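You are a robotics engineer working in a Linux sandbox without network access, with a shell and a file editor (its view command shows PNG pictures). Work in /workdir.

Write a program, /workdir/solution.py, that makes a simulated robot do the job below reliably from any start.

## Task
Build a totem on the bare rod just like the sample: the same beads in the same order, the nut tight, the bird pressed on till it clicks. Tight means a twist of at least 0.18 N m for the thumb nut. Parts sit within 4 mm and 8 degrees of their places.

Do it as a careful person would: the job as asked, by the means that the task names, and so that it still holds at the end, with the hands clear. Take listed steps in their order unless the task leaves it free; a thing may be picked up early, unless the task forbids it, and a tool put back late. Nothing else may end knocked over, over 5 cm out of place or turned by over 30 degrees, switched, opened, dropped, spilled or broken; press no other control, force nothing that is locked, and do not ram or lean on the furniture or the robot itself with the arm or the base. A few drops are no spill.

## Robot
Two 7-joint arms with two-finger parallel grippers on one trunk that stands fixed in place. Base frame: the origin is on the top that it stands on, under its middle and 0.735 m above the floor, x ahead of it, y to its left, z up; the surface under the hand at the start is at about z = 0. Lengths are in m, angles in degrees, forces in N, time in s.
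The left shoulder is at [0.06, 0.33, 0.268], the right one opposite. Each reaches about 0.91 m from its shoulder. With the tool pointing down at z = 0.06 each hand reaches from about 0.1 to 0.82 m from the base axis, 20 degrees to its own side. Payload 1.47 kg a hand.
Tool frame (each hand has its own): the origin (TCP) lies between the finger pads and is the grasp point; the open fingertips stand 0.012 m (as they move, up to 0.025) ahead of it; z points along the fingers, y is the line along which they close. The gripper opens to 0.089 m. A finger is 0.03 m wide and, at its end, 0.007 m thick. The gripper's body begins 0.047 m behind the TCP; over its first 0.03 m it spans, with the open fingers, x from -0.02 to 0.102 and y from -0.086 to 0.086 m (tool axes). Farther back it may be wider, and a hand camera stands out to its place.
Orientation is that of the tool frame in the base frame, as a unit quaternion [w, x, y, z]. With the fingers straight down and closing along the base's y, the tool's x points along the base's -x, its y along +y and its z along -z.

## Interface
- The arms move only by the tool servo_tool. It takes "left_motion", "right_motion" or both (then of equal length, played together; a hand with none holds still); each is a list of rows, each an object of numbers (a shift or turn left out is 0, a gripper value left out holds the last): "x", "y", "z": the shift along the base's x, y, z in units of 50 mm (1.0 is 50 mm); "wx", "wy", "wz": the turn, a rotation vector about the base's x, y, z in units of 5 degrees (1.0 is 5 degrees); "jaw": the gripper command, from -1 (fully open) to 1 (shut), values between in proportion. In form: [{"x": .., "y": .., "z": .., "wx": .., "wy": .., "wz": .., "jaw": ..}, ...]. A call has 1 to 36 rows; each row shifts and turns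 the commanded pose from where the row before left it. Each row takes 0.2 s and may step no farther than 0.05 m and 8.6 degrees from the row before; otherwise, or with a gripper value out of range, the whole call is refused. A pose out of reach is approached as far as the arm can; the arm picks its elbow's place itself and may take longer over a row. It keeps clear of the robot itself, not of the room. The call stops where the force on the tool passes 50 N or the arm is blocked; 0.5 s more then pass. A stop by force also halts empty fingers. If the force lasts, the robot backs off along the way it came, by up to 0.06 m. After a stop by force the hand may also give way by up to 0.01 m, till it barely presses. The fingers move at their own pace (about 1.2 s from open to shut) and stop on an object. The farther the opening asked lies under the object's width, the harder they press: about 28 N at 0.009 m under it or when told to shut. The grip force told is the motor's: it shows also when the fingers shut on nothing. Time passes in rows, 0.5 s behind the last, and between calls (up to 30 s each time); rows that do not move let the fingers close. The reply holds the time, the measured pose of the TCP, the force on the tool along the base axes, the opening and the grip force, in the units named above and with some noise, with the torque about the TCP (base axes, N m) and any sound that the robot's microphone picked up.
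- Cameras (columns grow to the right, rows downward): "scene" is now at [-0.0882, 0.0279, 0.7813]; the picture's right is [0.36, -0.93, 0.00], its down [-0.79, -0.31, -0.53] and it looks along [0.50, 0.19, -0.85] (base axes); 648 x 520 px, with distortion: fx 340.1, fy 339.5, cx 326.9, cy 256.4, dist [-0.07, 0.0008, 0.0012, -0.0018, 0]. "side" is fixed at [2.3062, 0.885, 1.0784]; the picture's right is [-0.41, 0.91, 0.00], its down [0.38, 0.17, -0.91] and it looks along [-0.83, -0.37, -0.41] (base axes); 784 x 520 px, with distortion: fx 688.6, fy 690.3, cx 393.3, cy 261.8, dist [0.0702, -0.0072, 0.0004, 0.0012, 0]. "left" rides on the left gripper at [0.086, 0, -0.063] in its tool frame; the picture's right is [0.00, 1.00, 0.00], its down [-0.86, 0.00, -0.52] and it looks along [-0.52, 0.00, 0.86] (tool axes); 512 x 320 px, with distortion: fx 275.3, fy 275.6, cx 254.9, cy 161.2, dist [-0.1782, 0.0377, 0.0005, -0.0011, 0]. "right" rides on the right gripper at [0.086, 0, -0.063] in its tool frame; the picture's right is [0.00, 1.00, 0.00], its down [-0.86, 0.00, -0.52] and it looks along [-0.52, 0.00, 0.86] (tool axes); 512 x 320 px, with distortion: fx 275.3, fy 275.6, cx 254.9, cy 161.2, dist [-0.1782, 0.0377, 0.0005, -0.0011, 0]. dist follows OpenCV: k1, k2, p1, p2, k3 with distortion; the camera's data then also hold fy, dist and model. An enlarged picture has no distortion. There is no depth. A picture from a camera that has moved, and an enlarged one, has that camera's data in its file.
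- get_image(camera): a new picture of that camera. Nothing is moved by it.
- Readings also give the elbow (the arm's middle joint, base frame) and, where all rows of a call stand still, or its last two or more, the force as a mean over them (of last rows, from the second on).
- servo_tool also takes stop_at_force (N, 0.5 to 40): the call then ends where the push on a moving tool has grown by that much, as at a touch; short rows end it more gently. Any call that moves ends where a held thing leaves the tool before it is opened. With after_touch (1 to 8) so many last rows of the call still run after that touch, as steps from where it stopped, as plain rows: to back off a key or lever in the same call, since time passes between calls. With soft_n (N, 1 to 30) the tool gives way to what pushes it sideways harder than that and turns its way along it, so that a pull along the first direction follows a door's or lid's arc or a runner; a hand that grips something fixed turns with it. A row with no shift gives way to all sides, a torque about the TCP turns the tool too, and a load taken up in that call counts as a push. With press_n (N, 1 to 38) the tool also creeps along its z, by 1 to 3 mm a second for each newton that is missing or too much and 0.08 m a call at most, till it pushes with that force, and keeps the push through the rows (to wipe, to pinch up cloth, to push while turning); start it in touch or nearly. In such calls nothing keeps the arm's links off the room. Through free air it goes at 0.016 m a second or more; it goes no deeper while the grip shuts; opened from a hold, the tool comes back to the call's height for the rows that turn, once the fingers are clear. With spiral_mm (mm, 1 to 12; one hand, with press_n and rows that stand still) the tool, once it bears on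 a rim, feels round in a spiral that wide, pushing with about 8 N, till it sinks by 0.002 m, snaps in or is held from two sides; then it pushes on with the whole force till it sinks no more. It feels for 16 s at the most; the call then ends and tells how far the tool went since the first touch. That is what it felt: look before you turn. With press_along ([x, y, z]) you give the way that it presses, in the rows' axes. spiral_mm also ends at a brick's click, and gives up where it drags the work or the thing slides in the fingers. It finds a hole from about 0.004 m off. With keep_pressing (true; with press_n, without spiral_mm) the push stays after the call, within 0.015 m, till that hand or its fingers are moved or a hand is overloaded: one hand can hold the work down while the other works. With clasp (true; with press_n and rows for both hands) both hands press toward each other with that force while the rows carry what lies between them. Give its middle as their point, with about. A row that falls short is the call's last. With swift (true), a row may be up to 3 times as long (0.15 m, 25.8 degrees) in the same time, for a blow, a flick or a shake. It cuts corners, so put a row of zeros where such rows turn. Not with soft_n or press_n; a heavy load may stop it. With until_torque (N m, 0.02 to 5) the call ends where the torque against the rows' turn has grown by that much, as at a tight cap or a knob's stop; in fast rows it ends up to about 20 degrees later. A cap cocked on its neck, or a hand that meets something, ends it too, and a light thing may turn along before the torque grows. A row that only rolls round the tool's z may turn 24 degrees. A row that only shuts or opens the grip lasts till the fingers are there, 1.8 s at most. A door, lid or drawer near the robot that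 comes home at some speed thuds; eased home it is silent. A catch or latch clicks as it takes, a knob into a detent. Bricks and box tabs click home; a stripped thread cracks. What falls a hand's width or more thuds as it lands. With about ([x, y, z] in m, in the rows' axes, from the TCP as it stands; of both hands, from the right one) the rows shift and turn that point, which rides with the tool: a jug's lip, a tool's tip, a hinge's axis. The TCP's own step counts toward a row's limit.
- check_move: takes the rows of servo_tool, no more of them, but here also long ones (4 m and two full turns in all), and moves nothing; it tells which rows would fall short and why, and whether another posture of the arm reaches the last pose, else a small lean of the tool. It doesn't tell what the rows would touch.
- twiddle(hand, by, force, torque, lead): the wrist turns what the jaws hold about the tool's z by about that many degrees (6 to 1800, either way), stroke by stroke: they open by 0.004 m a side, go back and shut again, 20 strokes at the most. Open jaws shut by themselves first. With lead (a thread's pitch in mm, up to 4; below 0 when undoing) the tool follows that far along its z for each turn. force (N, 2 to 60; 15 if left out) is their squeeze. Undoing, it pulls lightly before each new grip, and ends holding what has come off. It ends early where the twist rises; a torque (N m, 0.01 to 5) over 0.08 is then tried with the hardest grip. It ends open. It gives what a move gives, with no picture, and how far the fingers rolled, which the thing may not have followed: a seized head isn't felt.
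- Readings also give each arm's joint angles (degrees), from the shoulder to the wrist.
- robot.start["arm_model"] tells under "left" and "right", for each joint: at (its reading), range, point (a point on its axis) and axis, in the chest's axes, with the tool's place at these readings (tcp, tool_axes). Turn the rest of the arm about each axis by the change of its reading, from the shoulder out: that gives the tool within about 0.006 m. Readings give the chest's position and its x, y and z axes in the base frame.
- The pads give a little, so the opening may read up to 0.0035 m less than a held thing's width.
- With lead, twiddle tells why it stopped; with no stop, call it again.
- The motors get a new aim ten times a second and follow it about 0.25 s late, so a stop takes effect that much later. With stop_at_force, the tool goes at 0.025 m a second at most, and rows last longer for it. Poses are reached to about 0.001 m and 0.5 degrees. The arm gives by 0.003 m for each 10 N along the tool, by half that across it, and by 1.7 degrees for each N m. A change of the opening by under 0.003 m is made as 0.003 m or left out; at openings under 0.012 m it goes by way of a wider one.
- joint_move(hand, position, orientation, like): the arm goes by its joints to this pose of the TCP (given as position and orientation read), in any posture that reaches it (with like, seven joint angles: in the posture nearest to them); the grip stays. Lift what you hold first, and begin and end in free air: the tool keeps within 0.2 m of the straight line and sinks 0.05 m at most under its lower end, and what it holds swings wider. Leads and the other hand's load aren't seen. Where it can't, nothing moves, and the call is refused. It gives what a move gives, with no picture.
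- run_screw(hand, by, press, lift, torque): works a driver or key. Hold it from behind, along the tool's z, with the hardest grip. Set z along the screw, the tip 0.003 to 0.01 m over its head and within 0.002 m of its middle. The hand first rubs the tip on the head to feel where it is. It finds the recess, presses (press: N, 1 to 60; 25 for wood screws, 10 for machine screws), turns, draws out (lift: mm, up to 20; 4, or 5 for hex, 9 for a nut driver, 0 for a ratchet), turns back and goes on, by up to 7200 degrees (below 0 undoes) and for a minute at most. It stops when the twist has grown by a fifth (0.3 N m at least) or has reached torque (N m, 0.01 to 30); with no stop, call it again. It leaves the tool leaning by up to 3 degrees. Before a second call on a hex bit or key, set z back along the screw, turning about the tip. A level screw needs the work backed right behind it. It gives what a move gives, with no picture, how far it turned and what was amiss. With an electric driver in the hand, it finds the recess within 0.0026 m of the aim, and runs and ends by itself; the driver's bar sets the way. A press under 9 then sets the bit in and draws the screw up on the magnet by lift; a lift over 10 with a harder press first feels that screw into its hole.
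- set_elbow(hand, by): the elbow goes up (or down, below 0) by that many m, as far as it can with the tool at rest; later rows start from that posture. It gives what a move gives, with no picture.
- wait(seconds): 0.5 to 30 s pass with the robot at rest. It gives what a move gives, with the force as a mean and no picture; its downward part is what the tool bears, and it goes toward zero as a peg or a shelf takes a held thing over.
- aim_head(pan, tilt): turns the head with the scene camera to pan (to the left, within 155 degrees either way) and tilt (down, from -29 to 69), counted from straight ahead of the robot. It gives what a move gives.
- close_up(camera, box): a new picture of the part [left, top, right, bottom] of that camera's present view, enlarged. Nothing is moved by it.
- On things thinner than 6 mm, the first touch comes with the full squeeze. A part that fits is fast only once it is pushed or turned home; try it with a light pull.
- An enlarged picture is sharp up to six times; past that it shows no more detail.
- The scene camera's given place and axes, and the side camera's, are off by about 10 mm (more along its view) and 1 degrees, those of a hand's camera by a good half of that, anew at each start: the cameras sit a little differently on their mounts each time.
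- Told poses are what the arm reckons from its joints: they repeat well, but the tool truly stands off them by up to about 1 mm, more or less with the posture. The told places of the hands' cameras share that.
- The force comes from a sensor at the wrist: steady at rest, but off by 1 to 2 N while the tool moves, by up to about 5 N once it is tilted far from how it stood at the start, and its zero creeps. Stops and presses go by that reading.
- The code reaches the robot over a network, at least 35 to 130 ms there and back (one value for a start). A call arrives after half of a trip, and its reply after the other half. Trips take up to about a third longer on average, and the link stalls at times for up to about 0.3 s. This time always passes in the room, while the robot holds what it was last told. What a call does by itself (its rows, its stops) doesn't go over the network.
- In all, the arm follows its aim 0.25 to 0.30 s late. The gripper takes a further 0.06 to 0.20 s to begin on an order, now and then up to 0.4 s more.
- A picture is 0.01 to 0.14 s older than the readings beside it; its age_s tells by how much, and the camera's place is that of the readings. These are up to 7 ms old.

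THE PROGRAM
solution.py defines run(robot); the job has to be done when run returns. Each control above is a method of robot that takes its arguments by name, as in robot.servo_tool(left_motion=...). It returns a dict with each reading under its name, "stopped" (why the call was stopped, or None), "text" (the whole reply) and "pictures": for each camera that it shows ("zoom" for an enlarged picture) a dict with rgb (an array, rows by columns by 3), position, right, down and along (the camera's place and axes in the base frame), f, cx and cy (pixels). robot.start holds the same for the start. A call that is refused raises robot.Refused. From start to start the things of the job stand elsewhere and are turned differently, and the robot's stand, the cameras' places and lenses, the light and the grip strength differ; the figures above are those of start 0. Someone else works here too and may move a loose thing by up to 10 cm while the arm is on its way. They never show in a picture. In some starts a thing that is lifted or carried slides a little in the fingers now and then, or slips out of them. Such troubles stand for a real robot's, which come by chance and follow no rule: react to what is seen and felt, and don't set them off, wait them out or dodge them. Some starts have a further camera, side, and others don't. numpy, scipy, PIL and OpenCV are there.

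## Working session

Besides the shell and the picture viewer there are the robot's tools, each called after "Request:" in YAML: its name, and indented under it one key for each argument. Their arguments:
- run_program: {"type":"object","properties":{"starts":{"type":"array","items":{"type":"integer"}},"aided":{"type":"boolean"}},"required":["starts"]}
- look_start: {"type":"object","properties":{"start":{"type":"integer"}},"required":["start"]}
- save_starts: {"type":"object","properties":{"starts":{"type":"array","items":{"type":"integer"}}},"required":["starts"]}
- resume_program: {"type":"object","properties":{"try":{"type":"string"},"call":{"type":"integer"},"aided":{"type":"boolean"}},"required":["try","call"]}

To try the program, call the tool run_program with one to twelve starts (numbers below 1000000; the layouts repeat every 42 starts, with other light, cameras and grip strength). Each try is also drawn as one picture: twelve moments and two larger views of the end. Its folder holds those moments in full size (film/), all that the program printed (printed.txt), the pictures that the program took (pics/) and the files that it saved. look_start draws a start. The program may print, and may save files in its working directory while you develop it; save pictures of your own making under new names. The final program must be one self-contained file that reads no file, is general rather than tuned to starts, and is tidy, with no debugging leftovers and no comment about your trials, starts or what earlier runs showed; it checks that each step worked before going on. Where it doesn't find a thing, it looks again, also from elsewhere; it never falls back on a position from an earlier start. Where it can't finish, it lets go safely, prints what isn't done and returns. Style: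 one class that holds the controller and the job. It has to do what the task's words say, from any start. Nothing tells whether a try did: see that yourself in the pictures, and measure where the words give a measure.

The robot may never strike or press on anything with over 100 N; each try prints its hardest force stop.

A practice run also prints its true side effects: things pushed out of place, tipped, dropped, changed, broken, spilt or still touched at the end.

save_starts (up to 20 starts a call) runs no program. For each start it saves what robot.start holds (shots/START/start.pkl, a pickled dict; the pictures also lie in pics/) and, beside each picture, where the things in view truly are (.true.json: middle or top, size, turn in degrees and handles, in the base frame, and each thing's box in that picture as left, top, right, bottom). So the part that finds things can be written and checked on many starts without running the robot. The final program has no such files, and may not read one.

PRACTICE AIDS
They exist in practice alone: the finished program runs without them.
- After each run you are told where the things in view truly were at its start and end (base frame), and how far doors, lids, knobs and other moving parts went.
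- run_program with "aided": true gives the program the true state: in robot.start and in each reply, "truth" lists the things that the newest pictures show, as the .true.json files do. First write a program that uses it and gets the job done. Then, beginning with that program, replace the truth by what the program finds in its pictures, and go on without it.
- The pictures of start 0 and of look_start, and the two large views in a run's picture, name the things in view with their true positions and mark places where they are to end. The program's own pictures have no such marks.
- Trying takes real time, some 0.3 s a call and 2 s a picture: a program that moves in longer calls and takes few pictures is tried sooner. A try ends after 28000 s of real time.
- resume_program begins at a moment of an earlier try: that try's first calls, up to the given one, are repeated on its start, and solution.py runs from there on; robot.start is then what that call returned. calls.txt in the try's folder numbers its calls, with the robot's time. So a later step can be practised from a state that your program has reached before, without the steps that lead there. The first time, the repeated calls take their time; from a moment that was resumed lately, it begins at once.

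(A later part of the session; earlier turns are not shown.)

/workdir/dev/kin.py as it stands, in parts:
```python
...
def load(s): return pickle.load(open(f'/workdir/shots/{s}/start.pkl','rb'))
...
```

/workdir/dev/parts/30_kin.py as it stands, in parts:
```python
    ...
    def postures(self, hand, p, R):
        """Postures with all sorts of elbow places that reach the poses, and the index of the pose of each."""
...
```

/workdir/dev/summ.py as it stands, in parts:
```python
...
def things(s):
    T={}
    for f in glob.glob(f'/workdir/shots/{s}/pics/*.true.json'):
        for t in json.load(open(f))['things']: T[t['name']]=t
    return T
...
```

```bash
cd /workdir; ls; ls dev dev/parts; cat dev/parts/10_head.py; cat dev/parts/30_kin.py
```

```text
dev
pics
runs
shots
solution.py
start0
dev:
carve.py
e.py
kin.py
lay.py
mont.py
ovl.py
parts
reach.py
shape
summ.py
xlib.py

dev/parts:
10_head.py
30_kin.py
"""Builds a bead totem like the sample: reads the sample, threads the beads, screws the nut tight, clicks the bird on."""
from types import SimpleNamespace as Record

import cv2
import numpy as np
from scipy.optimize import least_squares
from scipy.spatial.transform import Rotation


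class TotemBuilder:
    """Controller and job. Lengths are in metres, joint angles in radians, directions of the tool in degrees."""

    HANDS = ("left", "right")
    UP = np.array([0.0, 0.0, 1.0])
    FULL_OPENING = 0.0888

    # The right arm's links with all joints at zero, from its shoulder: link, both ends, radius. The left one mirrors it.
    LINKS = (
        (0, (0, 0, -0.22), (0, 0, 0), 0.056), (0, (0, 0, 0), (0, 0.03, 0), 0.054),
        (1, (0, 0.074, 0), (0, 0.074, 0.125), 0.052), (1, (0, 0.07, 0.125), (0, 0, 0.13), 0.054),
        (1, (0, 0, 0.07), (0, 0, 0.21), 0.05),
        (2, (0, 0, 0.21), (0.0525, 0, 0.293), 0.054), (2, (0.0525, -0.04, 0.293), (0.0525, 0.005, 0.293), 0.054),
        (3, (0.0525, -0.078, 0.293), (-0.025, -0.07, 0.365), 0.052), (3, (-0.025, -0.06, 0.365), (-0.025, 0, 0.375), 0.05),
        (3, (-0.025, 0, 0.375), (-0.025, 0, 0.5), 0.047),
        (4, (-0.025, 0, 0.5), (-0.025, -0.05, 0.58), 0.04), (4, (-0.025, -0.05, 0.58), (-0.025, -0.05, 0.636), 0.042),
        (5, (-0.025, -0.02, 0.636), (-0.025, 0.02, 0.636), 0.045), (5, (-0.025, 0.02, 0.636), (-0.101, 0, 0.636), 0.046),
        (5, (-0.101, 0, 0.625), (-0.101, 0, 0.71), 0.044),
    )
    # Balls (x, y, z, radius) in the tool frame that cover the gripper's body and its camera.
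    PALM = (
        (0, 0.03, -0.075, 0.03), (0, -0.03, -0.075, 0.03), (0, 0, -0.075, 0.03), (0, 0.02, -0.11, 0.036),
        (0, -0.02, -0.11, 0.036), (0, 0, -0.15, 0.046), (-0.042, 0, -0.1, 0.027), (0.088, 0, -0.078, 0.022),
        (0.058, 0, -0.108, 0.014),
    )
    # The head's mast: foot, top and radius.
    MAST = (((0, 0, 0), (0.02, 0, 0.1), 0.06), ((0.04, 0, 0.1), (-0.09, 0.02, 0.62), 0.04),
            ((-0.09, 0.02, 0.62), (-0.09, 0.02, 0.8), 0.06))

    BASE_SIDE, BASE_TOP, ROD_TOP, ROD_RADIUS, TOTEM_TOP = 0.13, 0.045, 0.288, 0.004, 0.328

    # ------------------------------------------------------------------ kinematics

    @staticmethod
    def turn(axis, degrees):
        """Rotation matrix (or a stack of them) about one coordinate axis."""
        angle = np.radians(np.asarray(degrees, float))
        return Rotation.from_rotvec(angle[..., None] * np.eye(3)["xyz".index(axis)]).as_matrix()

    @staticmethod
    def spin(before, after):
        """Rotation vector (or a stack of them) that turns one set of axes into another."""
        E = after @ np.swapaxes(before, -1, -2)
        sine = (E[..., [2, 0, 1], [1, 2, 0]] - E[..., [1, 2, 0], [2, 0, 1]]) / 2
        size = np.linalg.norm(sine, axis=-1, keepdims=True) + 1e-12
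        return sine / size * np.arctan2(size, (np.trace(E, axis1=-2, axis2=-1)[..., None] - 1) / 2)

    def facing(self, yaw, tilt=0.0):
        """Tool axes with the fingers down, leaning by tilt toward the heading yaw; the camera looks that way."""
        return self.turn("z", yaw) @ self.turn("y", 180 - np.asarray(tilt, float))

    @staticmethod
    def balls_along(capsules):
        """Rows of (x, y, z, radius) that fill the given capsules."""
        return np.vstack([np.linspace((*a, r), (*b, r), 2 + int(np.linalg.norm(np.subtract(a, b)) / r))
                          for a, b, r in capsules])

    def load_arm(self, hand):
        """The arm's model, turned back to the posture with all joints at zero."""
        model = self.robot.start["arm_model"][hand]
        chest = np.array(self.state["chest position"])
        axis = np.array(model["axis"]) / np.linalg.norm(model["axis"], axis=1, keepdims=True)
        told = Record(point=np.array(model["point"]) + chest, axis=axis)
        R, t = (part[0] for part in self.chain(told, -np.radians([model["at"]])))
        arm = Record(point=np.einsum("jab,jb->ja", R, told.point) + t, axis=np.einsum("jab,jb->ja", R, axis),
                     tcp=R[6] @ (model["tcp"] + chest) + t[6], tool=R[6] @ np.transpose(model["tool_axes"]),
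                     range=np.radians(model["range"]))
        groups = [self.balls_along([capsule[1:]]) for capsule in self.LINKS]
        arm.link = np.concatenate([[capsule[0]] * len(group) for capsule, group in zip(self.LINKS, groups)])
        arm.balls = np.vstack(groups) * [1, np.sign(arm.axis[0, 2]), 1, 1] + [*arm.point[0], 0]
        return arm

    @staticmethod
    def chain(arm, q):
        """Rotation and shift of each link for a stack of postures."""
        R, t = np.empty((len(q), 7, 3, 3)), np.empty((len(q), 7, 3))
        last_R, last_t = np.eye(3), np.zeros(3)
        for j in range(7):
            K = np.cross(np.eye(3), arm.axis[j])
            step = np.eye(3) + np.sin(q[:, j, None, None]) * K + (1 - np.cos(q[:, j, None, None])) * (K @ K)
            t[:, j] = last_t = last_t + (last_R @ (arm.point[j] - step @ arm.point[j])[..., None])[..., 0]
            R[:, j] = last_R = last_R @ step
        return R, t

    def forward(self, hand, q):
        """Tool position, tool axes and Jacobian for a stack of postures."""
        arm = self.arms[hand]
        R, t = self.chain(arm, q)
        p = R[:, 6] @ arm.tcp + t[:, 6]
        axis = (R @ arm.axis[..., None])[..., 0]
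        lever = p[:, None] - (R @ arm.point[..., None])[..., 0] - t
        return p, R[:, 6] @ arm.tool, np.concatenate([np.cross(axis, lever), axis], axis=2).transpose(0, 2, 1)

    def newton(self, hand, q, p, R, damping, fixed_swivel=False):
        """One least-motion step toward the poses, as the robot's own servo takes it; also the error before it."""
        at, axes, J = self.forward(hand, q)
        error = np.hstack([p - at, self.spin(axes, R)])
        if fixed_swivel:
            J[:, :, 2] = 0
        Jt = J.transpose(0, 2, 1)
        step = (Jt @ np.linalg.solve(J @ Jt + damping * np.eye(6), error[..., None]))[..., 0]
        return q + step / np.maximum(1, np.abs(step).max(axis=1, keepdims=True) / 0.5), np.linalg.norm(error, axis=1)

    def slack(self, hand, q):
        """Degrees left before a joint nears its end or the arm is stretched."""
        low, high = self.arms[hand].range.T
        to_end = np.degrees(np.minimum(q - low, high - q)).min(axis=-1)
        return np.minimum(to_end - 14, np.degrees(q[..., 3]) - 32)

    def postures(self, hand, p, R):
        """Postures with all sorts of elbow places that reach the poses, and the index of the pose of each."""
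        arm = self.arms[hand]
        side = np.sign(arm.axis[0, 2])
        seeds = np.radians([[-swivel / 2, 25, swivel, 100, wrist, 70, 0] for swivel in (-110, -70, -35, 0, 35, 70, 110)
                            for wrist in (-40, 40)] + [[150 * s, -25, -150 * s, 100, 0, 70, 0] for s in (-1, 1)])
        index = np.repeat(np.arange(len(p)), len(seeds) + 1)
        p, R = p[index], R[index]
        q = np.tile(np.vstack([seeds, self.joints(hand)]), (len(index) // (len(seeds) + 1), 1))
        reach = p - 0.25 * R[:, :, 2] - arm.point[0]
        aimed = np.arange(len(q)) % (len(seeds) + 1) < len(seeds)
        q[:, 0] += aimed * side * np.arctan2(reach[:, 1], reach[:, 0])
        twist = self.forward(hand, q)[1].transpose(0, 2, 1) @ R
        q[:, 6] += side * np.arctan2(twist[:, 1, 0] - twist[:, 0, 1], twist[:, 0, 0] + twist[:, 1, 1])
        for damping in [1e-2] * 8 + [1e-3] * 6 + [1e-5] * 6:
            q, error = self.newton(hand, q, p, R, damping, fixed_swivel=True)
        q = (q + np.pi) % (2 * np.pi) - np.pi
        good = (error < 1e-3) & (self.slack(hand, q) > 0)
        _, first = np.unique(np.c_[index, np.round(q * 4)][good], axis=0, return_index=True)
        return q[good][first], index[good][first]

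    def follow(self, hand, q, p, R):
        """Postures along straight tool moves from q to the poses, and which of the moves the arm can make."""
        p0, R0, _ = self.forward(hand, q)
        spin = self.spin(R0, R)
        steps = int(max(np.linalg.norm(p - p0, axis=1).max() / 0.02, np.linalg.norm(spin, axis=1).max() / 0.12)) + 1
        path, able = [q], np.ones(len(q), bool)
        for share in np.linspace(0, 1, steps + 1)[1:]:
            aim = p0 + share * (p - p0), Rotation.from_rotvec(share * spin).as_matrix() @ R0
            for _ in range(3):
                q, error = self.newton(hand, q, *aim, 1e-6)
            able &= (error < 1e-3) & (np.abs(q - path[-1]).max(axis=1) < 0.3)
            path.append(q)
        return np.stack(path, axis=1), able

    # ------------------------------------------------------------------ clearance

    @staticmethod
    def fingertip(opening):
        """How far the fingertips stand ahead of the TCP at this opening."""
        return 0.055 * np.sqrt(1 - (opening / 0.112 - 0.148) ** 2) - 0.030

    def hand_balls(self, opening, load):
        """Balls in the tool frame for the gripper and its load, and which of them may come close to the work."""
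        tip, half = self.fingertip(opening), opening / 2
        fingers = [(x, side * (half + 0.006), tip - back, 0.008)
                   for side in (-1, 1) for x in (-0.009, 0.009) for back in (0.007, 0.021, 0.035)]
        knuckles = [(0, side * y, tip - back, 0.015)
                    for side in (-1, 1) for y, back in ((half + 0.013, 0.055), (0.04 + 0.38 * opening, 0.078))]
        fine = fingers + ([(*load.position, load.kind.reach)] if load else [])
        return np.array(fine + knuckles + list(self.PALM)), len(fine)

    def body(self, hand, q, opening=None, load=None):
        """Centres and radii of the balls that cover an arm in a stack of postures, and their links (6: hand, 7: fingers)."""
        arm = self.arms[hand]
        tool, fine = self.hand_balls(self.opening(hand) if opening is None else opening, load)
        link = np.r_[arm.link, [7] * fine, [6] * (len(tool) - fine)]
        rest = np.vstack([arm.balls[:, :3], tool[:, :3] @ arm.tool.T + arm.tcp])
        R, t = self.chain(arm, q)
        centres = np.empty((len(q), len(link), 3))
        for j in range(7):
            mine = np.minimum(link, 6) == j
            centres[:, mine] = rest[mine] @ R[:, j].transpose(0, 2, 1) + t[:, j, None]
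        return centres, np.r_[arm.balls[:, 3], tool[:, 3]], link

    def columns(self, spare=()):
        """What stands on the table, as upright cylinders (x, y, radius, top)."""
        columns = []
        for name, thing in self.things.items():
            if name not in ("stand", "sample"):
                if name not in spare:
                    columns.append((*thing.position[:2], thing.kind.reach, thing.position[2] + thing.kind.rise))
                continue
            x, y = thing.position[:2]
            columns.append((x, y, 0.067, self.BASE_TOP))
            for corner in ((1, 1), (1, -1), (-1, 1), (-1, -1)):
                columns.append((*(thing.position + 0.043 * thing.axes @ (*corner, 0))[:2], 0.031, self.BASE_TOP))
            if name == "sample":
                columns.append((x, y, 0.03, self.TOTEM_TOP))
            elif name not in spare:
                columns.append((x, y, 0.034 if self.crowned else 0.006, self.TOTEM_TOP if self.crowned else self.ROD_TOP))
                columns.append((x, y, 0.029, self.stack_top()))
        return np.reshape(columns, (-1, 4))

    @staticmethod
    def ball_gaps(centres, radii, others, other_radii):
        """Gap from each ball to the nearest of the other balls."""
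        square = ((centres ** 2).sum(-1)[..., None] + (others ** 2).sum(-1)[..., None, :]
                  - 2 * centres @ np.swapaxes(others, -1, -2))
        return (np.sqrt(np.maximum(square, 0)) - other_radii).min(axis=-1) - radii

    def clearance(self, hand, q, opening=None, load=None, spare=(), floor=0.0):
        """Room to spare for each ball of the arm in each posture, beyond the margin that it needs."""
        shape = q.shape[:-1]
        centres, radii, link = self.body(hand, q.reshape(-1, 7), opening, load)
        centres = centres.astype(np.float32)
        x, y, z = centres.transpose(2, 0, 1)
        if not {"stand", "sample"} <= self.things.keys():
            floor = self.TOTEM_TOP
        room = np.where((link < 2) | ((link == 7) & (floor == 0)), 1, z - radii - floor)
        for cx, cy, radius, top in self.columns(spare).astype(np.float32):
            out, above = np.hypot(x - cx, y - cy) - radius, z - top
            room = np.minimum(room, np.where((out > 0) & (above > 0), np.hypot(out, above), np.maximum(out, above)) - radii)
        other = self.HANDS[hand == "left"]
        others, other_radii, _ = self.body(other, self.joints(other)[None], load=self.held[other])
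        robot = np.vstack([np.c_[others[0], other_radii + 0.02], self.balls_along(self.MAST)])
        robot = robot[robot[:, 3] > 0.03].astype(np.float32)
        room = np.minimum(room, self.ball_gaps(centres, radii, robot[:, :3], robot[:, 3]))
        for far, near in ((link > 5, link < 4), ((link == 4) | (link == 5), link < 2)):
            room[:, far] = np.minimum(room[:, far], self.ball_gaps(centres[:, far], radii[far], centres[:, near], radii[near]))
        # The room beyond the table is unseen, so the arms stay near their bases and the work.
        known = np.array([*(arm.point[0, :2] for arm in self.arms.values()), (0.45, -0.1), (0.45, 0.25),
                          *(thing.position[:2] for thing in self.things.values())], np.float32)
        room = np.minimum(room, 0.42 - 2 * radii - self.ball_gaps(centres[..., :2], radii, known, 0))
        margin = np.select([link == 7, link == 6, link < 2], [0.003, 0.008, 0.006], 0.012)
        return np.where(link == 0, 1, room - margin).reshape(*shape, -1)

    # ------------------------------------------------------------------ planning

    def route(self, hand, goal):
        """Postures to pass on a free way to the goal with the joints moving evenly, or None."""
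        start, load = self.joints(hand), self.held[hand]

        def room(q):
            return self.clearance(hand, q, load=load, floor=0.05)

        need = np.minimum(0.02, room(np.array([start, goal])).min(axis=0) - 0.002)

        def free(a, b):
            steps = int(np.abs(a - b).max() / 0.05) + 2
            return all((room(np.linspace(a, b, steps)[first::4]) >= need).all() for first in range(min(4, steps)))

        if free(start, goal):
            return [goal]
        ends = np.array([start, goal])
        p, R, _ = self.forward(hand, ends)
        raised = [self.follow(hand, ends, p + [0, 0, rise], R)[0][:, -1] for rise in (0.08, 0.16, 0.24, 0.32)]
        share = self.dice.uniform(0, 1, (600, 1))
        vias = start + share * (goal - start) + self.dice.normal(size=(600, 7)) * self.dice.uniform(0.1, 0.6, (600, 1))
        vias = np.vstack([*raised, vias])
        vias = vias[(self.slack(hand, vias) > -6) & (room(vias) >= np.maximum(need, 0.01)).all(axis=1)]
        weight = np.array([1, 1, 1, 1, 0.7, 0.7, 0.3])
        detour = sum(np.linalg.norm((vias - end) * weight, axis=1) for end in ends)
        first, second = [], []
        for via in vias[np.argsort(detour)[:120]]:
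            out, on = free(start, via), free(via, goal)
            if out and on:
                return [via, goal]
            if out or on:
                (first if out else second).append(via)
        pairs = sorted(((a, b) for a in first for b in second), key=lambda pair: np.linalg.norm(pair[0] - pair[1]))
        return next(([a, b, goal] for a, b in pairs[:120] if free(a, b)), None)

    def plan(self, hand, p, R, cost, back=None, opening=None, spare=()):
        """Chooses among tool poses one that the arm can take, coming straight from the pose shifted by back.

        Gives the chosen index and the postures that lead to the shifted pose, or None.
        """
        q, index = self.postures(hand, p, R)
        opening = self.opening(hand) if opening is None else opening
        load = self.held[hand]
        room = self.clearance(hand, q, opening, load, spare).min(axis=1, initial=1)
        effort = np.linalg.norm((q - self.joints(hand)) * [1, 1, 1, 1, 0.7, 0.7, 0.3], axis=1)

        def price(room, slack):
            return cost[index] + 0.4 * effort + 80 * np.maximum(0.025 - room, 0) + 0.06 * np.maximum(12 - slack, 0)

        keep = np.argsort(np.where(room > 0, price(room, self.slack(hand, q)), np.inf))[:min(150, (room > 0).sum())]
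        if not len(keep):
            return None
        q, index, effort, room = q[keep], index[keep], effort[keep], room[keep]
        slack = self.slack(hand, q)
        if back is not None:
            path, able = self.follow(hand, q, (p + back)[index], R[index])
            room = np.where(able, self.clearance(hand, path, opening, load, spare).min(axis=(1, 2)), -1)
            slack, q = self.slack(hand, path).min(axis=1), path[:, -1]
        usable = (room > 0) & (slack > 0)
        for best in np.argsort(np.where(usable, price(room, slack), np.inf))[:min(6, usable.sum())]:
            way = self.route(hand, q[best])
            if way:
                return index[best], way
        return None
```

```bash
cd /workdir; cat dev/reach.py; cat dev/xlib.py; cat dev/summ.py; cat dev/mont.py; cat dev/kin.py
```

```text
import sys,time; sys.path.insert(0,'/workdir/dev')
from kin import load
from summ import things
exec(open('/workdir/dev/parts/10_head.py').read()+open('/workdir/dev/parts/30_kin.py').read())
np.set_printoptions(precision=3,suppress=True,linewidth=150)
class Off(TotemBuilder):
    def __init__(s,k):
        s.state=load(k); s.robot=Record(start=s.state); s.arms={h:s.load_arm(h) for h in s.HANDS}
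        s.q={h:np.radians(s.state[h+'_joint angles']) for h in s.HANDS}; s.held=dict(left=None,right=None); s.crowned=False; s.dice=np.random.default_rng(0)
        s.things={}
        for n,t in things(k).items():
            n=n.split()[0]; n={'totem':'stand','thumb':'nut'}.get(n,n); p=np.array(t['centre'])
            if n in('stand','sample'): p[2]=0
            s.things[n]=Record(position=p,axes=s.turn('z',t['yaw']),kind=Record(reach=t['size'][0]/2,rise=t['size'][2]/2 if n!='bird' else .014),size=t['size'],yaw=t['yaw'])
    def joints(s,h): return s.q[h]
    def opening(s,h): return .06
    def stack_top(s): return s.top
order='ball saucer melon drum diamond bell berry nut bird'.split()
for k in map(int,sys.argv[1:]) if len(sys.argv)>1 else range(42):
    o=Off(k); t0=time.time(); o.top=.045
    o.q['right']=np.radians([0,-30,0,125,0,85,0.]); h='left'
    p,R,_=o.forward(h,o.q[h][None]); path,able=o.follow(h,o.q[h][None],np.array([[*p[0,:2],.39]]),R)
    out=[f'lift {able[0]} {o.clearance(h,path).min():.3f}']; o.q[h]=path[0,-1]
    for n in order:
        if n not in o.things: continue
        t=o.things[n]; w=min(.0888,t.size[0]+.014)
        if n=='bird':
            tilt=np.array([0,15,30,45.]); yaw=np.full(4,t.yaw-90); R=o.facing(yaw,-tilt); z=.026; cost=tilt*0
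            R=o.facing(yaw,tilt)@o.turn('z',180)
        else:
            yaw,tilt=[a.ravel() for a in np.meshgrid(np.arange(0,360,15.),[0,-15,15,-30.])]; R=o.facing(yaw,tilt); cost=np.abs(tilt)/15+2*(tilt!=0)
        p=np.tile([*t.position[:2],.026],(len(R),1))
        r=o.plan(h,p,R,cost,back=np.array([0,0,.08]),opening=w,spare=(n,))
        if r is None: out.append(n+':FAIL'); del o.things[n]; continue
        o.q[h]=r[1][-1]; tl=tilt[r[0]]; del o.things[n]
        yaw=np.arange(0,360,15.); R=o.facing(yaw,90-tl if n=='bird' else tl); p=np.tile([*o.things['stand'].position[:2],.26 if n!='bird' else .31],(len(R),1))
        o.held[h]=Record(position=[0,0,.012],kind=t.kind)
        r2=o.plan(h,p,R,yaw*0,back=np.array([0,0,.08]),opening=w,spare=('stand',)); o.held[h]=None
        if r2 is None: out.append(n+':THREADFAIL'); continue
        o.q[h]=r2[1][-1]; o.top+=t.size[2]
        if tl or n=='bird' or len(r[1])+len(r2[1])>4: out.append(f'{n}:{tl:.0f}/{len(r[1])}{len(r2[1])}')
    print(k,f'{time.time()-t0:.0f}s',*out,flush=True)
import numpy as np, cv2, pickle
from scipy.spatial.transform import Rotation as Rot
np.set_printoptions(precision=4,suppress=True,linewidth=160)
def Rq(q): return Rot.from_quat([q[1],q[2],q[3],q[0]]).as_matrix()
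def qR(R):
    x,y,z,w=Rot.from_matrix(R).as_quat(); return [w,x,y,z]
def down(yaw=0,tilt=0):
    return Rot.from_euler('z',yaw,degrees=True).as_matrix()@Rot.from_euler('y',180-tilt,degrees=True).as_matrix()
class X:
    def __init__(s,robot):
        s.r=robot; s.last=robot.start; s.log=[]; s.verbose=True
    def pose(s,h): return np.array(s.last[h+'_position']),Rq(s.last[h+'_orientation'])
    def note(s,h,r,what=''):
        prev={k:v for k,v in s.last.items() if k not in('pictures','text','arm_model','truth')}
        s.last=r
        s.log.append((what,h,prev,{k:v for k,v in r.items() if k!='pictures'})); pickle.dump(s.log,open('log.pkl','wb'))
        std=('t:','left_','right_','chest','head pan','left joints allow','right joints allow','truth')
        extra=[l for l in r['text'].split('\n') if not l.startswith(std)]
        if s.verbose or extra: print(what,h[0],r['t'],r[h+'_position'],'q',np.round(r[h+'_joint angles']).astype(int),'F',r[h+'_wrist_force'],'T',r[h+'_ft_torque'],'o',r[h+'_opening'],r[h+'_grasp_force'],extra or '')
        return r
    def go(s,h,p=None,R=None,jaw=None,step=.04,d=None,hold=0,**kw):
        p0,R0=s.pose(h)
        if R is None:R=R0
        if p is None:p=p0+(0 if d is None else np.array(d))
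        d=np.array(p)-p0; w=Rot.from_matrix(R@R0.T).as_rotvec(degrees=True)
        n=int(max(1,np.ceil(np.linalg.norm(d)/step),np.ceil(np.linalg.norm(w)/8)))
        row=dict(zip(('x','y','z','wx','wy','wz'),[*(d/n/.05),*(w/n/5)]))
        if jaw is not None: row['jaw']=jaw
        return s.note(h,s.r.servo_tool(**{h+'_motion':[row]*n+[dict(x=0)]*hold},**kw),'go')
    def jaw(s,h,opening):
        return s.note(h,s.r.servo_tool(**{h+'_motion':[dict(jaw=float(np.clip(1-2*opening/.0888,-1,1)))]}),'jaw')
    def jm(s,h,p,R,like):
        return s.note(h,s.r.joint_move(hand=h,position=list(map(float,p)),orientation=list(map(float,qR(R))),like=list(map(float,like))),'jm')
    def save(s,name,pic):
        cv2.imwrite(name+'.png',pic['rgb'][:,:,::-1]); pickle.dump((pic,{k:v for k,v in s.last.items() if k!='pictures'}),open(name+'.pkl','wb'))
    def shot(s,c,name):
        r=s.r.get_image(camera=c); s.save(name,r['pictures'][c]); return r
    def truth(s,c='side'):
        r=s.r.get_image(camera=c); return {t['name'].split()[0]:t for t in r['truth']}
    def zoom(s,h,P,half,name):
        if h in('left','right'):
            p,R=s.pose(h)
            C=R@np.array([[0,-.8557,-.5174],[1,0,0],[0,-.5174,.8557]])
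            q=C.T@(np.array(P)-p-R@np.array([.086,0,-.063]))
            x,y=q[:2]/q[2]; k=1-.178*(x*x+y*y)
            u,v=255+275*x*k,161+275*y*k; W,H=512,320
        else:
            c=s.r.start['pictures'][h] if not hasattr(s,'cams') else s.cams[h]; q=np.array([c['right'],c['down'],c['along']])@(np.array(P)-c['position'])
            u,v=c['cx']+c['f']*q[0]/q[2],c['cy']+c['f']*q[1]/q[2]; H,W=c['rgb'].shape[:2]
        r=s.r.close_up(camera=h,box=[int(np.clip(a,0,b)) for a,b in zip([u-half,v-half*H/W,u+half,v+half*H/W],[W,H,W,H])])
        s.save(name,r['pictures']['zoom'])
    def campose(s,P,yaw,pitch,dist):
        R=down(yaw,pitch-31.2)
        a=R@np.array([-.5174,0,.8557])
        return np.array(P)-a*dist-R@np.array([.086,0,-.063]),R
def chain(m,q):
    T=np.eye(4); out=[]
    for p,a,d in zip(m['point'],m['axis'],np.radians(np.array(q)-m['at'])):
        a=np.array(a)/np.linalg.norm(a); R=Rot.from_rotvec(a*d).as_matrix()
        S=np.eye(4);S[:3,:3]=R;S[:3,3]=np.array(p)-R@p
        T=T@S; out.append(T)
    return out
def fkj(m,q):
    Ts=chain(m,q); T=Ts[-1]; p=T[:3,:3]@m['tcp']+T[:3,3]+[0,0,.268]; R=T[:3,:3]@np.array(m['tool_axes']).T
    J=np.zeros((6,7))
    for i,Ti in enumerate(Ts):
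        a=Ti[:3,:3]@m['axis'][i]; o=Ti[:3,:3]@m['point'][i]+Ti[:3,3]+[0,0,.268]; J[:3,i]=np.cross(a,p-o); J[3:,i]=a
    return p,R,J
def ik(m,p1,R1,q3=0):
    sg=m['axis'][0][2]; d=np.array(p1)-m['point'][0]
    q=np.array([sg*np.degrees(np.arctan2(d[1],d[0])),0,q3,90,0,90,0.]); best=None
    for q7 in (-120,0,120):
        q_=q.copy(); q_[6]=q7
        for i in range(80):
            p,R,J=fkj(m,q_); e=np.r_[p1-p,Rot.from_matrix(R1@R.T).as_rotvec()]; J[:,2]=0
            q_=q_+np.clip(np.degrees(J.T@np.linalg.solve(J@J.T+1e-4*np.eye(6),e)),-15,15)
        q_[6]=(q_[6]+180)%360-180
        c=np.linalg.norm(e)*1000+abs(q_[4])/100
        if best is None or c<best[0]: best=(c,q_)
    return best[1]
import json,glob,pickle,sys
import numpy as np
def things(s):
    T={}
    for f in glob.glob(f'/workdir/shots/{s}/pics/*.true.json'):
        for t in json.load(open(f))['things']: T[t['name']]=t
    return T
if __name__=='__main__':
  for s in list(range(45))+[84]:
    T=things(s)
    d=pickle.load(open(f'/workdir/shots/{s}/start.pkl','rb'))
    print('START',s,list(d['pictures']),d['left_position'],d['right_position'],d.get('head pan, tilt'),d['chest position'])
    for n,t in sorted(T.items()):
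        if s<6 or 'bead' not in n: print('   ',n,t['centre'],t['size'],t['yaw'],t['tilt'],t['foot_top_z'])
import sys,cv2,numpy as np,glob
d=sys.argv[1]; cols=int(sys.argv[2]); names=sys.argv[3:]
if not d.startswith('/'): d=sorted(glob.glob(f'/workdir/runs/{d}*'))[-1]
fs=[f for n in names for f in sorted(glob.glob(f'{d}/{n}.png'))]
ims=[]
for f in fs:
    a=cv2.imread(f); k=min(512/a.shape[1],320/a.shape[0]); a=cv2.resize(a,None,fx=k,fy=k,interpolation=cv2.INTER_AREA)
    t=np.zeros((320,512,3),np.uint8); t[:a.shape[0],:a.shape[1]]=a[:320,:512]; cv2.putText(t,f.split('/')[-1][:-4],(3,16),0,.6,(0,0,255),2); ims.append(t)
while len(ims)%cols: ims.append(ims[0]*0)
M=np.vstack([np.hstack(ims[i:i+cols]) for i in range(0,len(ims),cols)])
if M.shape[1]>1600: M=cv2.resize(M,None,fx=1600/M.shape[1],fy=1600/M.shape[1],interpolation=cv2.INTER_AREA)
cv2.imwrite('/tmp/m.png',M)
import numpy as np, pickle, cv2
from scipy.spatial.transform import Rotation as Rot
def load(s): return pickle.load(open(f'/workdir/shots/{s}/start.pkl','rb'))
def Rq(q): return Rot.from_quat([q[1],q[2],q[3],q[0]]).as_matrix()
def chain(m,q):
    T=np.eye(4); out=[]
    for p,a,d in zip(m['point'],m['axis'],np.radians(np.array(q)-m['at'])):
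        a=np.array(a)/np.linalg.norm(a); R=Rot.from_rotvec(a*d).as_matrix()
        S=np.eye(4);S[:3,:3]=R;S[:3,3]=np.array(p)-R@p
        T=T@S; out.append(T)
    return out
def proj(pic,P):
    P=np.atleast_2d(P); C=np.array([pic['right'],pic['down'],pic['along']])
    q=(P-pic['position'])@C.T
    x,y=q[:,0]/q[:,2],q[:,1]/q[:,2]
    if 'dist' in pic:
        k1,k2,p1,p2,k3=pic['dist']; r2=x*x+y*y; k=1+k1*r2+k2*r2*r2
        x,y=x*k+2*p1*x*y+p2*(r2+2*x*x),y*k+p1*(r2+2*y*y)+2*p2*x*y
    return np.c_[pic['f']*x+pic['cx'],pic.get('fy',pic['f'])*y+pic['cy']],q[:,2]
if __name__=='__main__':
    np.set_printoptions(precision=4,suppress=True,linewidth=150)
    for s in (0,12,5):
      for h in ('left','right'):
        m=load(s)['arm_model'][h]; Ts=chain(m,np.zeros(7))
        print(s,h)
        print(np.array([np.r_[T[:3,:3]@p+T[:3,3],T[:3,:3]@a] for T,p,a in zip(Ts,m['point'],m['axis'])]))
        T=Ts[-1]; print(T[:3,:3]@m['tcp']+T[:3,3],(T[:3,:3]@np.array(m['tool_axes']).T).T.ravel())
        if s: break
```

```bash
cd /workdir/dev; python3 - <<'E'
s=open('parts/30_kin.py').read()
s=s.replace("""        q, index = self.postures(hand, p, R)
        opening""","""        q, index = self.postures(hand, p, R)
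        if not len(q):
            return None
        opening""")
open('parts/30_kin.py','w').write(s)
E
(OMP_NUM_THREADS=1 timeout 550 python3 reach.py $(seq 0 20) > /tmp/r1.txt 2>&1 &  OMP_NUM_THREADS=1 timeout 550 python3 reach.py $(seq 21 41) > /tmp/r2.txt 2>&1; wait); cat /tmp/r1.txt /tmp/r2.txt
```

```text
0 9s lift True 0.050 nut:FAIL bird:0/12
1 8s lift True 0.091 drum:FAIL berry:-15/12 bird:FAIL
2 11s lift True 0.062 melon:15/22 nut:-15/22 bird:0/12
3 12s lift True -0.009 bird:0/22
4 8s lift True 0.024 bird:0/22
5 7s lift True 0.017 nut:-15/12 bird:FAIL
6 8s lift True 0.019 bird:15/22
7 6s lift True 0.068 bird:30/21
8 9s lift True -0.001 nut:-15/22 bird:15/22
9 10s lift True -0.015 bird:0/22
10 11s lift True 0.002 drum:-15/22 bird:0/32
11 18s lift True 0.048 drum:15/22 nut:15/33 bird:15/22
12 13s lift True 0.069 nut:15/22 bird:0/22
13 13s lift True 0.090 melon:15/22 diamond:-30/22 bird:0/12
14 11s lift True 0.069 diamond:15/22 berry:15/22 bird:0/22
15 11s lift True 0.035 melon:-15/22 berry:15/22 bird:FAIL
16 12s lift True 0.061 ball:-15/12 melon:15/22 bird:0/22
17 23s lift True -0.013 ball:-15/22 diamond:FAIL bird:0/22
18 13s lift True 0.017 ball:0/23 diamond:15/22 bird:0/22
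19 11s lift True 0.039 drum:15/22 bird:0/22
20 13s lift True 0.043 bell:-30/22 bird:0/22
21 10s lift True 0.077 diamond:15/22 nut:15/22 bird:30/11
22 9s lift True 0.057 bird:0/22
23 7s lift True 0.047 ball:15/12 bird:0/12
24 24s lift True 0.074 ball:FAIL berry:15/22 bird:FAIL
25 7s lift True 0.037 drum:-15/22 bird:0/22
26 9s lift True 0.001 bird:0/22
27 9s lift True 0.040 bird:30/22
28 7s lift True 0.001 bird:FAIL
29 18s lift True 0.095 melon:-15/22 drum:FAIL bird:0/22
30 11s lift True 0.067 bird:FAIL
31 13s lift True 0.006 diamond:15/22 bell:-15/22 bird:15/22
32 9s lift True 0.038 saucer:15/22 melon:15/22 bird:0/12
33 11s lift True 0.105 melon:15/22 drum:0/32 nut:FAIL bird:0/22
34 10s lift True 0.057 bird:0/22
35 12s lift True 0.018 nut:-15/11 bird:0/22
36 13s lift True 0.042 berry:0/32 bird:0/22
37 13s lift True 0.016 diamond:-15/22 bird:0/23
38 12s lift True 0.031 bird:0/22
39 14s lift True -0.009 diamond:15/22 berry:15/22 bird:0/12
40 11s lift True 0.024 ball:FAIL bird:15/22
41 13s lift True 0.052 berry:-15/22 bird:30/22
```

View /workdir/start0/pics/000_scene.png

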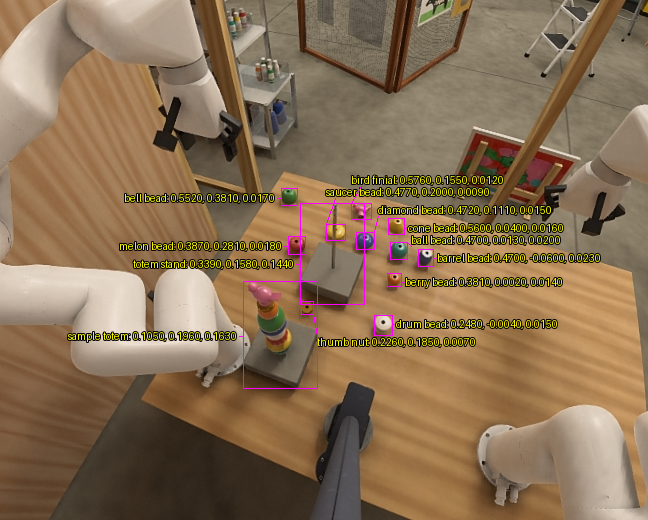

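View /workdir/start0/pics/000_side.png

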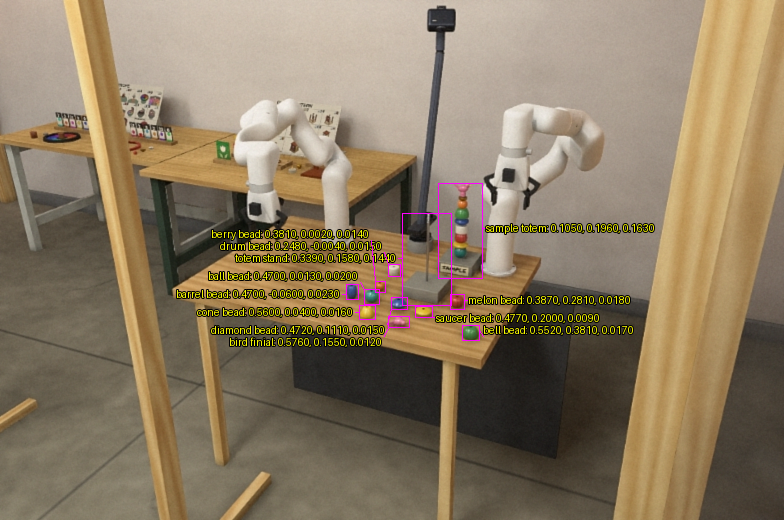

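```bash
cd /workdir/dev; cat lay.py | head -40; python3 - <<'E'
from summ import things
import numpy as np
for k,n in [(0,'thumb'),(1,'drum'),(1,'bird'),(5,'bird'),(15,'bird'),(17,'diamond'),(24,'ball'),(24,'bird'),(28,'bird'),(29,'drum'),(30,'bird'),(33,'thumb'),(40,'ball')]:
    T={a.split()[0]:t for a,t in things(k).items()}
    p=np.array(T[n]['centre'][:2])
    print(k,n,p,T[n]['yaw'],'dL %.2f dR %.2f'%(np.linalg.norm(p-[.06,.33]),np.linalg.norm(p-[.06,-.33])),'stand',T['totem']['centre'][:2],'%.3f'%np.linalg.norm(p-T['totem']['centre'][:2]),'sample',T['sample']['centre'][:2],'%.3f'%np.linalg.norm(p-T['sample']['centre'][:2]))
E
```

```text
import sys; sys.path.insert(0,'/workdir/dev')
from summ import things
import numpy as np, cv2, pickle
W=270;k=240
tiles=[]
col={'ball':(0,150,150),'saucer':(230,200,0),'melon':(220,0,0),'drum':(200,200,200),'diamond':(0,0,255),'bell':(0,160,0),'berry':(255,120,0),'thumb':(130,90,0),'bird':(255,100,200),'barrel':(100,100,200),'cone':(200,200,100),'sample':(0,0,0),'totem':(90,90,90)}
def px(p): return (int(W-(p[1]+0.38)*k), int(W-30-p[0]*k))
for s in range(42):
    T=things(s); im=np.full((W,W,3),255,np.uint8)
    d=pickle.load(open(f'/workdir/shots/{s}/start.pkl','rb'))
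    for p in ((.06,.33),(.06,-.33),(0,0)): cv2.circle(im,px(p),int(.06*k),(150,150,150),1)
    for n,t in T.items():
        c=col[n.split()[0]]; p=np.array(t['centre'][:2]); a=np.radians(t['yaw'])
        if 'totem' in n:
            R=np.array([[np.cos(a),-np.sin(a)],[np.sin(a),np.cos(a)]])
            q=np.array([px(p+R@np.array(v)*.065) for v in ((1,1),(1,-1),(-1,-1),(-1,1))])
            cv2.polylines(im,[q],True,c,2 if 'sample' in n else 1)
        else: cv2.circle(im,px(p),int(t['size'][0]/2*k),c,-1)
    for h in('left','right'): cv2.drawMarker(im,px(d[h+'_position']),(255,0,0),cv2.MARKER_CROSS,10)
    cv2.putText(im,f"{s} n={len(T)} r={T.get('cone bead',{}).get('yaw')}",(2,14),0,.5,(255,0,0),1)
    cv2.rectangle(im,(0,0),(W-1,W-1),(0,0,0))
    tiles.append(im)
M=np.vstack([np.hstack(tiles[i*7:(i+1)*7]) for i in range(6)])
cv2.imwrite('/tmp/m.png',M[:,:,::-1])
0 thumb [0.226 0.185] -20.0 dL 0.22 dR 0.54 stand [0.339, 0.158] 0.116 sample [0.105, 0.196] 0.121
1 drum [0.186 0.327] -78.0 dL 0.13 dR 0.67 stand [0.334, 0.337] 0.148 sample [0.048, 0.491] 0.214
1 bird [0.176 0.477] 98.0 dL 0.19 dR 0.82 stand [0.334, 0.337] 0.211 sample [0.048, 0.491] 0.129
5 bird [0.766 0.176] -79.0 dL 0.72 dR 0.87 stand [0.462, 0.167] 0.304 sample [0.37, 0.445] 0.479
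15 bird [0.768 0.135] -147.0 dL 0.73 dR 0.85 stand [0.445, 0.262] 0.347 sample [0.323, 0.418] 0.527
17 diamond [ 0.526 -0.149] -164.0 dL 0.67 dR 0.50 stand [0.339, 0.075] 0.292 sample [0.162, 0.187] 0.495
24 ball [ 0.475 -0.166] -146.0 dL 0.65 dR 0.45 stand [0.308, 0.144] 0.352 sample [0.1, 0.171] 0.504
24 bird [ 0.595 -0.037] 101.0 dL 0.65 dR 0.61 stand [0.308, 0.144] 0.339 sample [0.1, 0.171] 0.537
28 bird [0.583 0.212] -33.0 dL 0.54 dR 0.75 stand [0.47, 0.272] 0.128 sample [0.342, 0.409] 0.311
29 drum [ 0.454 -0.19 ] -166.0 dL 0.65 dR 0.42 stand [0.421, 0.144] 0.336 sample [0.126, 0.167] 0.485
30 bird [0.434 0.027] -58.0 dL 0.48 dR 0.52 stand [0.477, 0.156] 0.136 sample [0.344, 0.432] 0.415
33 thumb [0.305 0.158] -86.0 dL 0.30 dR 0.55 stand [0.411, 0.187] 0.110 sample [0.18, 0.188] 0.129
40 ball [ 0.384 -0.19 ] -23.0 dL 0.61 dR 0.35 stand [0.504, 0.158] 0.368 sample [0.397, 0.442] 0.632
```

```bash
cd /workdir/dev; python3 - <<'E'
from kin import load
import pickle
d=load(0)
print({k:v for k,v in d['pictures']['left'].items() if k!='rgb'})
print(d['right_orientation'],d['right_position'],d['right_joint angles'])
print(d['arm_model']['left']['range'])
p,s=pickle.load(open('/workdir/runs/008_start12/drum_over.pkl','rb'))
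print({k:v for k,v in p.items() if k!='rgb'}); print(s['left_orientation'],s['left_position'])
from summ import things
print(things(12)['thumb nut'],things(12)['bird finial'],things(12)['totem stand'])
E
cat /workdir/runs/008_start12/calls.txt | head -8; ls /workdir/runs /workdir/runs/008_start12 | head -60
```

```text
{'position': array([0.2471, 0.4176, 0.4223]), 'right': array([ 0.001 ,  1.    , -0.0013]), 'down': array([ 8.557e-01, -2.000e-04,  5.174e-01]), 'along': array([ 0.5174, -0.0017, -0.8557]), 'f': 275.3, 'cx': 254.9, 'cy': 161.2, 'fy': 275.6, 'dist': array([-0.1782,  0.0377,  0.0005, -0.0011,  0.    ]), 'model': 'radial', 'age_s': 0.033}
[0.001, 0.001, 1.0, 0.0] [0.5498, -0.3303, 0.2164] [104.6, -37.0, -89.4, 111.3, -38.9, 73.4, -151.7]
[[-175.0, 175.0], [-116.0, 118.0], [-175.0, 175.0], [-3.0, 181.0], [-175.0, 175.0], [-95.0, 178.0], [-175.0, 175.0]]
{'position': array([0.5438, 0.1449, 0.3853]), 'right': array([-3.371e-01, -9.415e-01,  9.000e-04]), 'down': array([-0.807 ,  0.2895,  0.5148]), 'along': array([-0.4849,  0.1728, -0.8574]), 'f': 275.3, 'cx': 254.9, 'cy': 161.2, 'fy': 275.6, 'dist': array([-0.1782,  0.0377,  0.0005, -0.0011,  0.    ]), 'model': 'radial', 'age_s': 0.035}
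[0.001, 0.985, -0.17, 0.002] [0.462, 0.1741, 0.3213]
{'name': 'thumb nut', 'centre': [0.388, 0.281, 0.007], 'size': [0.03, 0.03, 0.014], 'yaw': 144.0, 'tilt': 0, 'foot_top_z': [0.0, 0.014], 'box': [86, 16, 111, 42]} {'name': 'bird finial', 'centre': [0.487, -0.112, 0.012], 'size': [0.062, 0.026, 0.048], 'yaw': -67.0, 'tilt': 84, 'foot_top_z': [-0.009, 0.033]} {'name': 'totem stand', 'centre': [0.462, 0.175, 0.144], 'size': [0.13, 0.13, 0.288], 'yaw': -139.0, 'tilt': 0, 'foot_top_z': [0.0, 0.288], 'box': [-17, 14, 108, 147]}
1 1.2 s servo_tool
2 3.1 s servo_tool
3 8.8 s joint_move
4 12.4 s joint_move
5 13.6 s servo_tool
6 16.2 s servo_tool
7 18.4 s servo_tool
8 18.5 s get_image
/workdir/runs:
004_start12
005_start0
006_start0
007_start12
008_start12
009_start0
010_start0

/workdir/runs/008_start12:
calls.txt
drum_grip.pkl
drum_grip.png
drum_on.pkl
drum_on.png
drum_over.pkl
drum_over.png
drum_side.pkl
drum_side.png
drum_side2.pkl
drum_side2.png
film
film.png
log.pkl
melon_grip.pkl
melon_grip.png
melon_on.pkl
melon_on.png
melon_over.pkl
melon_over.png
melon_side.pkl
melon_side.png
melon_side2.pkl
melon_side2.png
pics
printed.txt
solution.py
```

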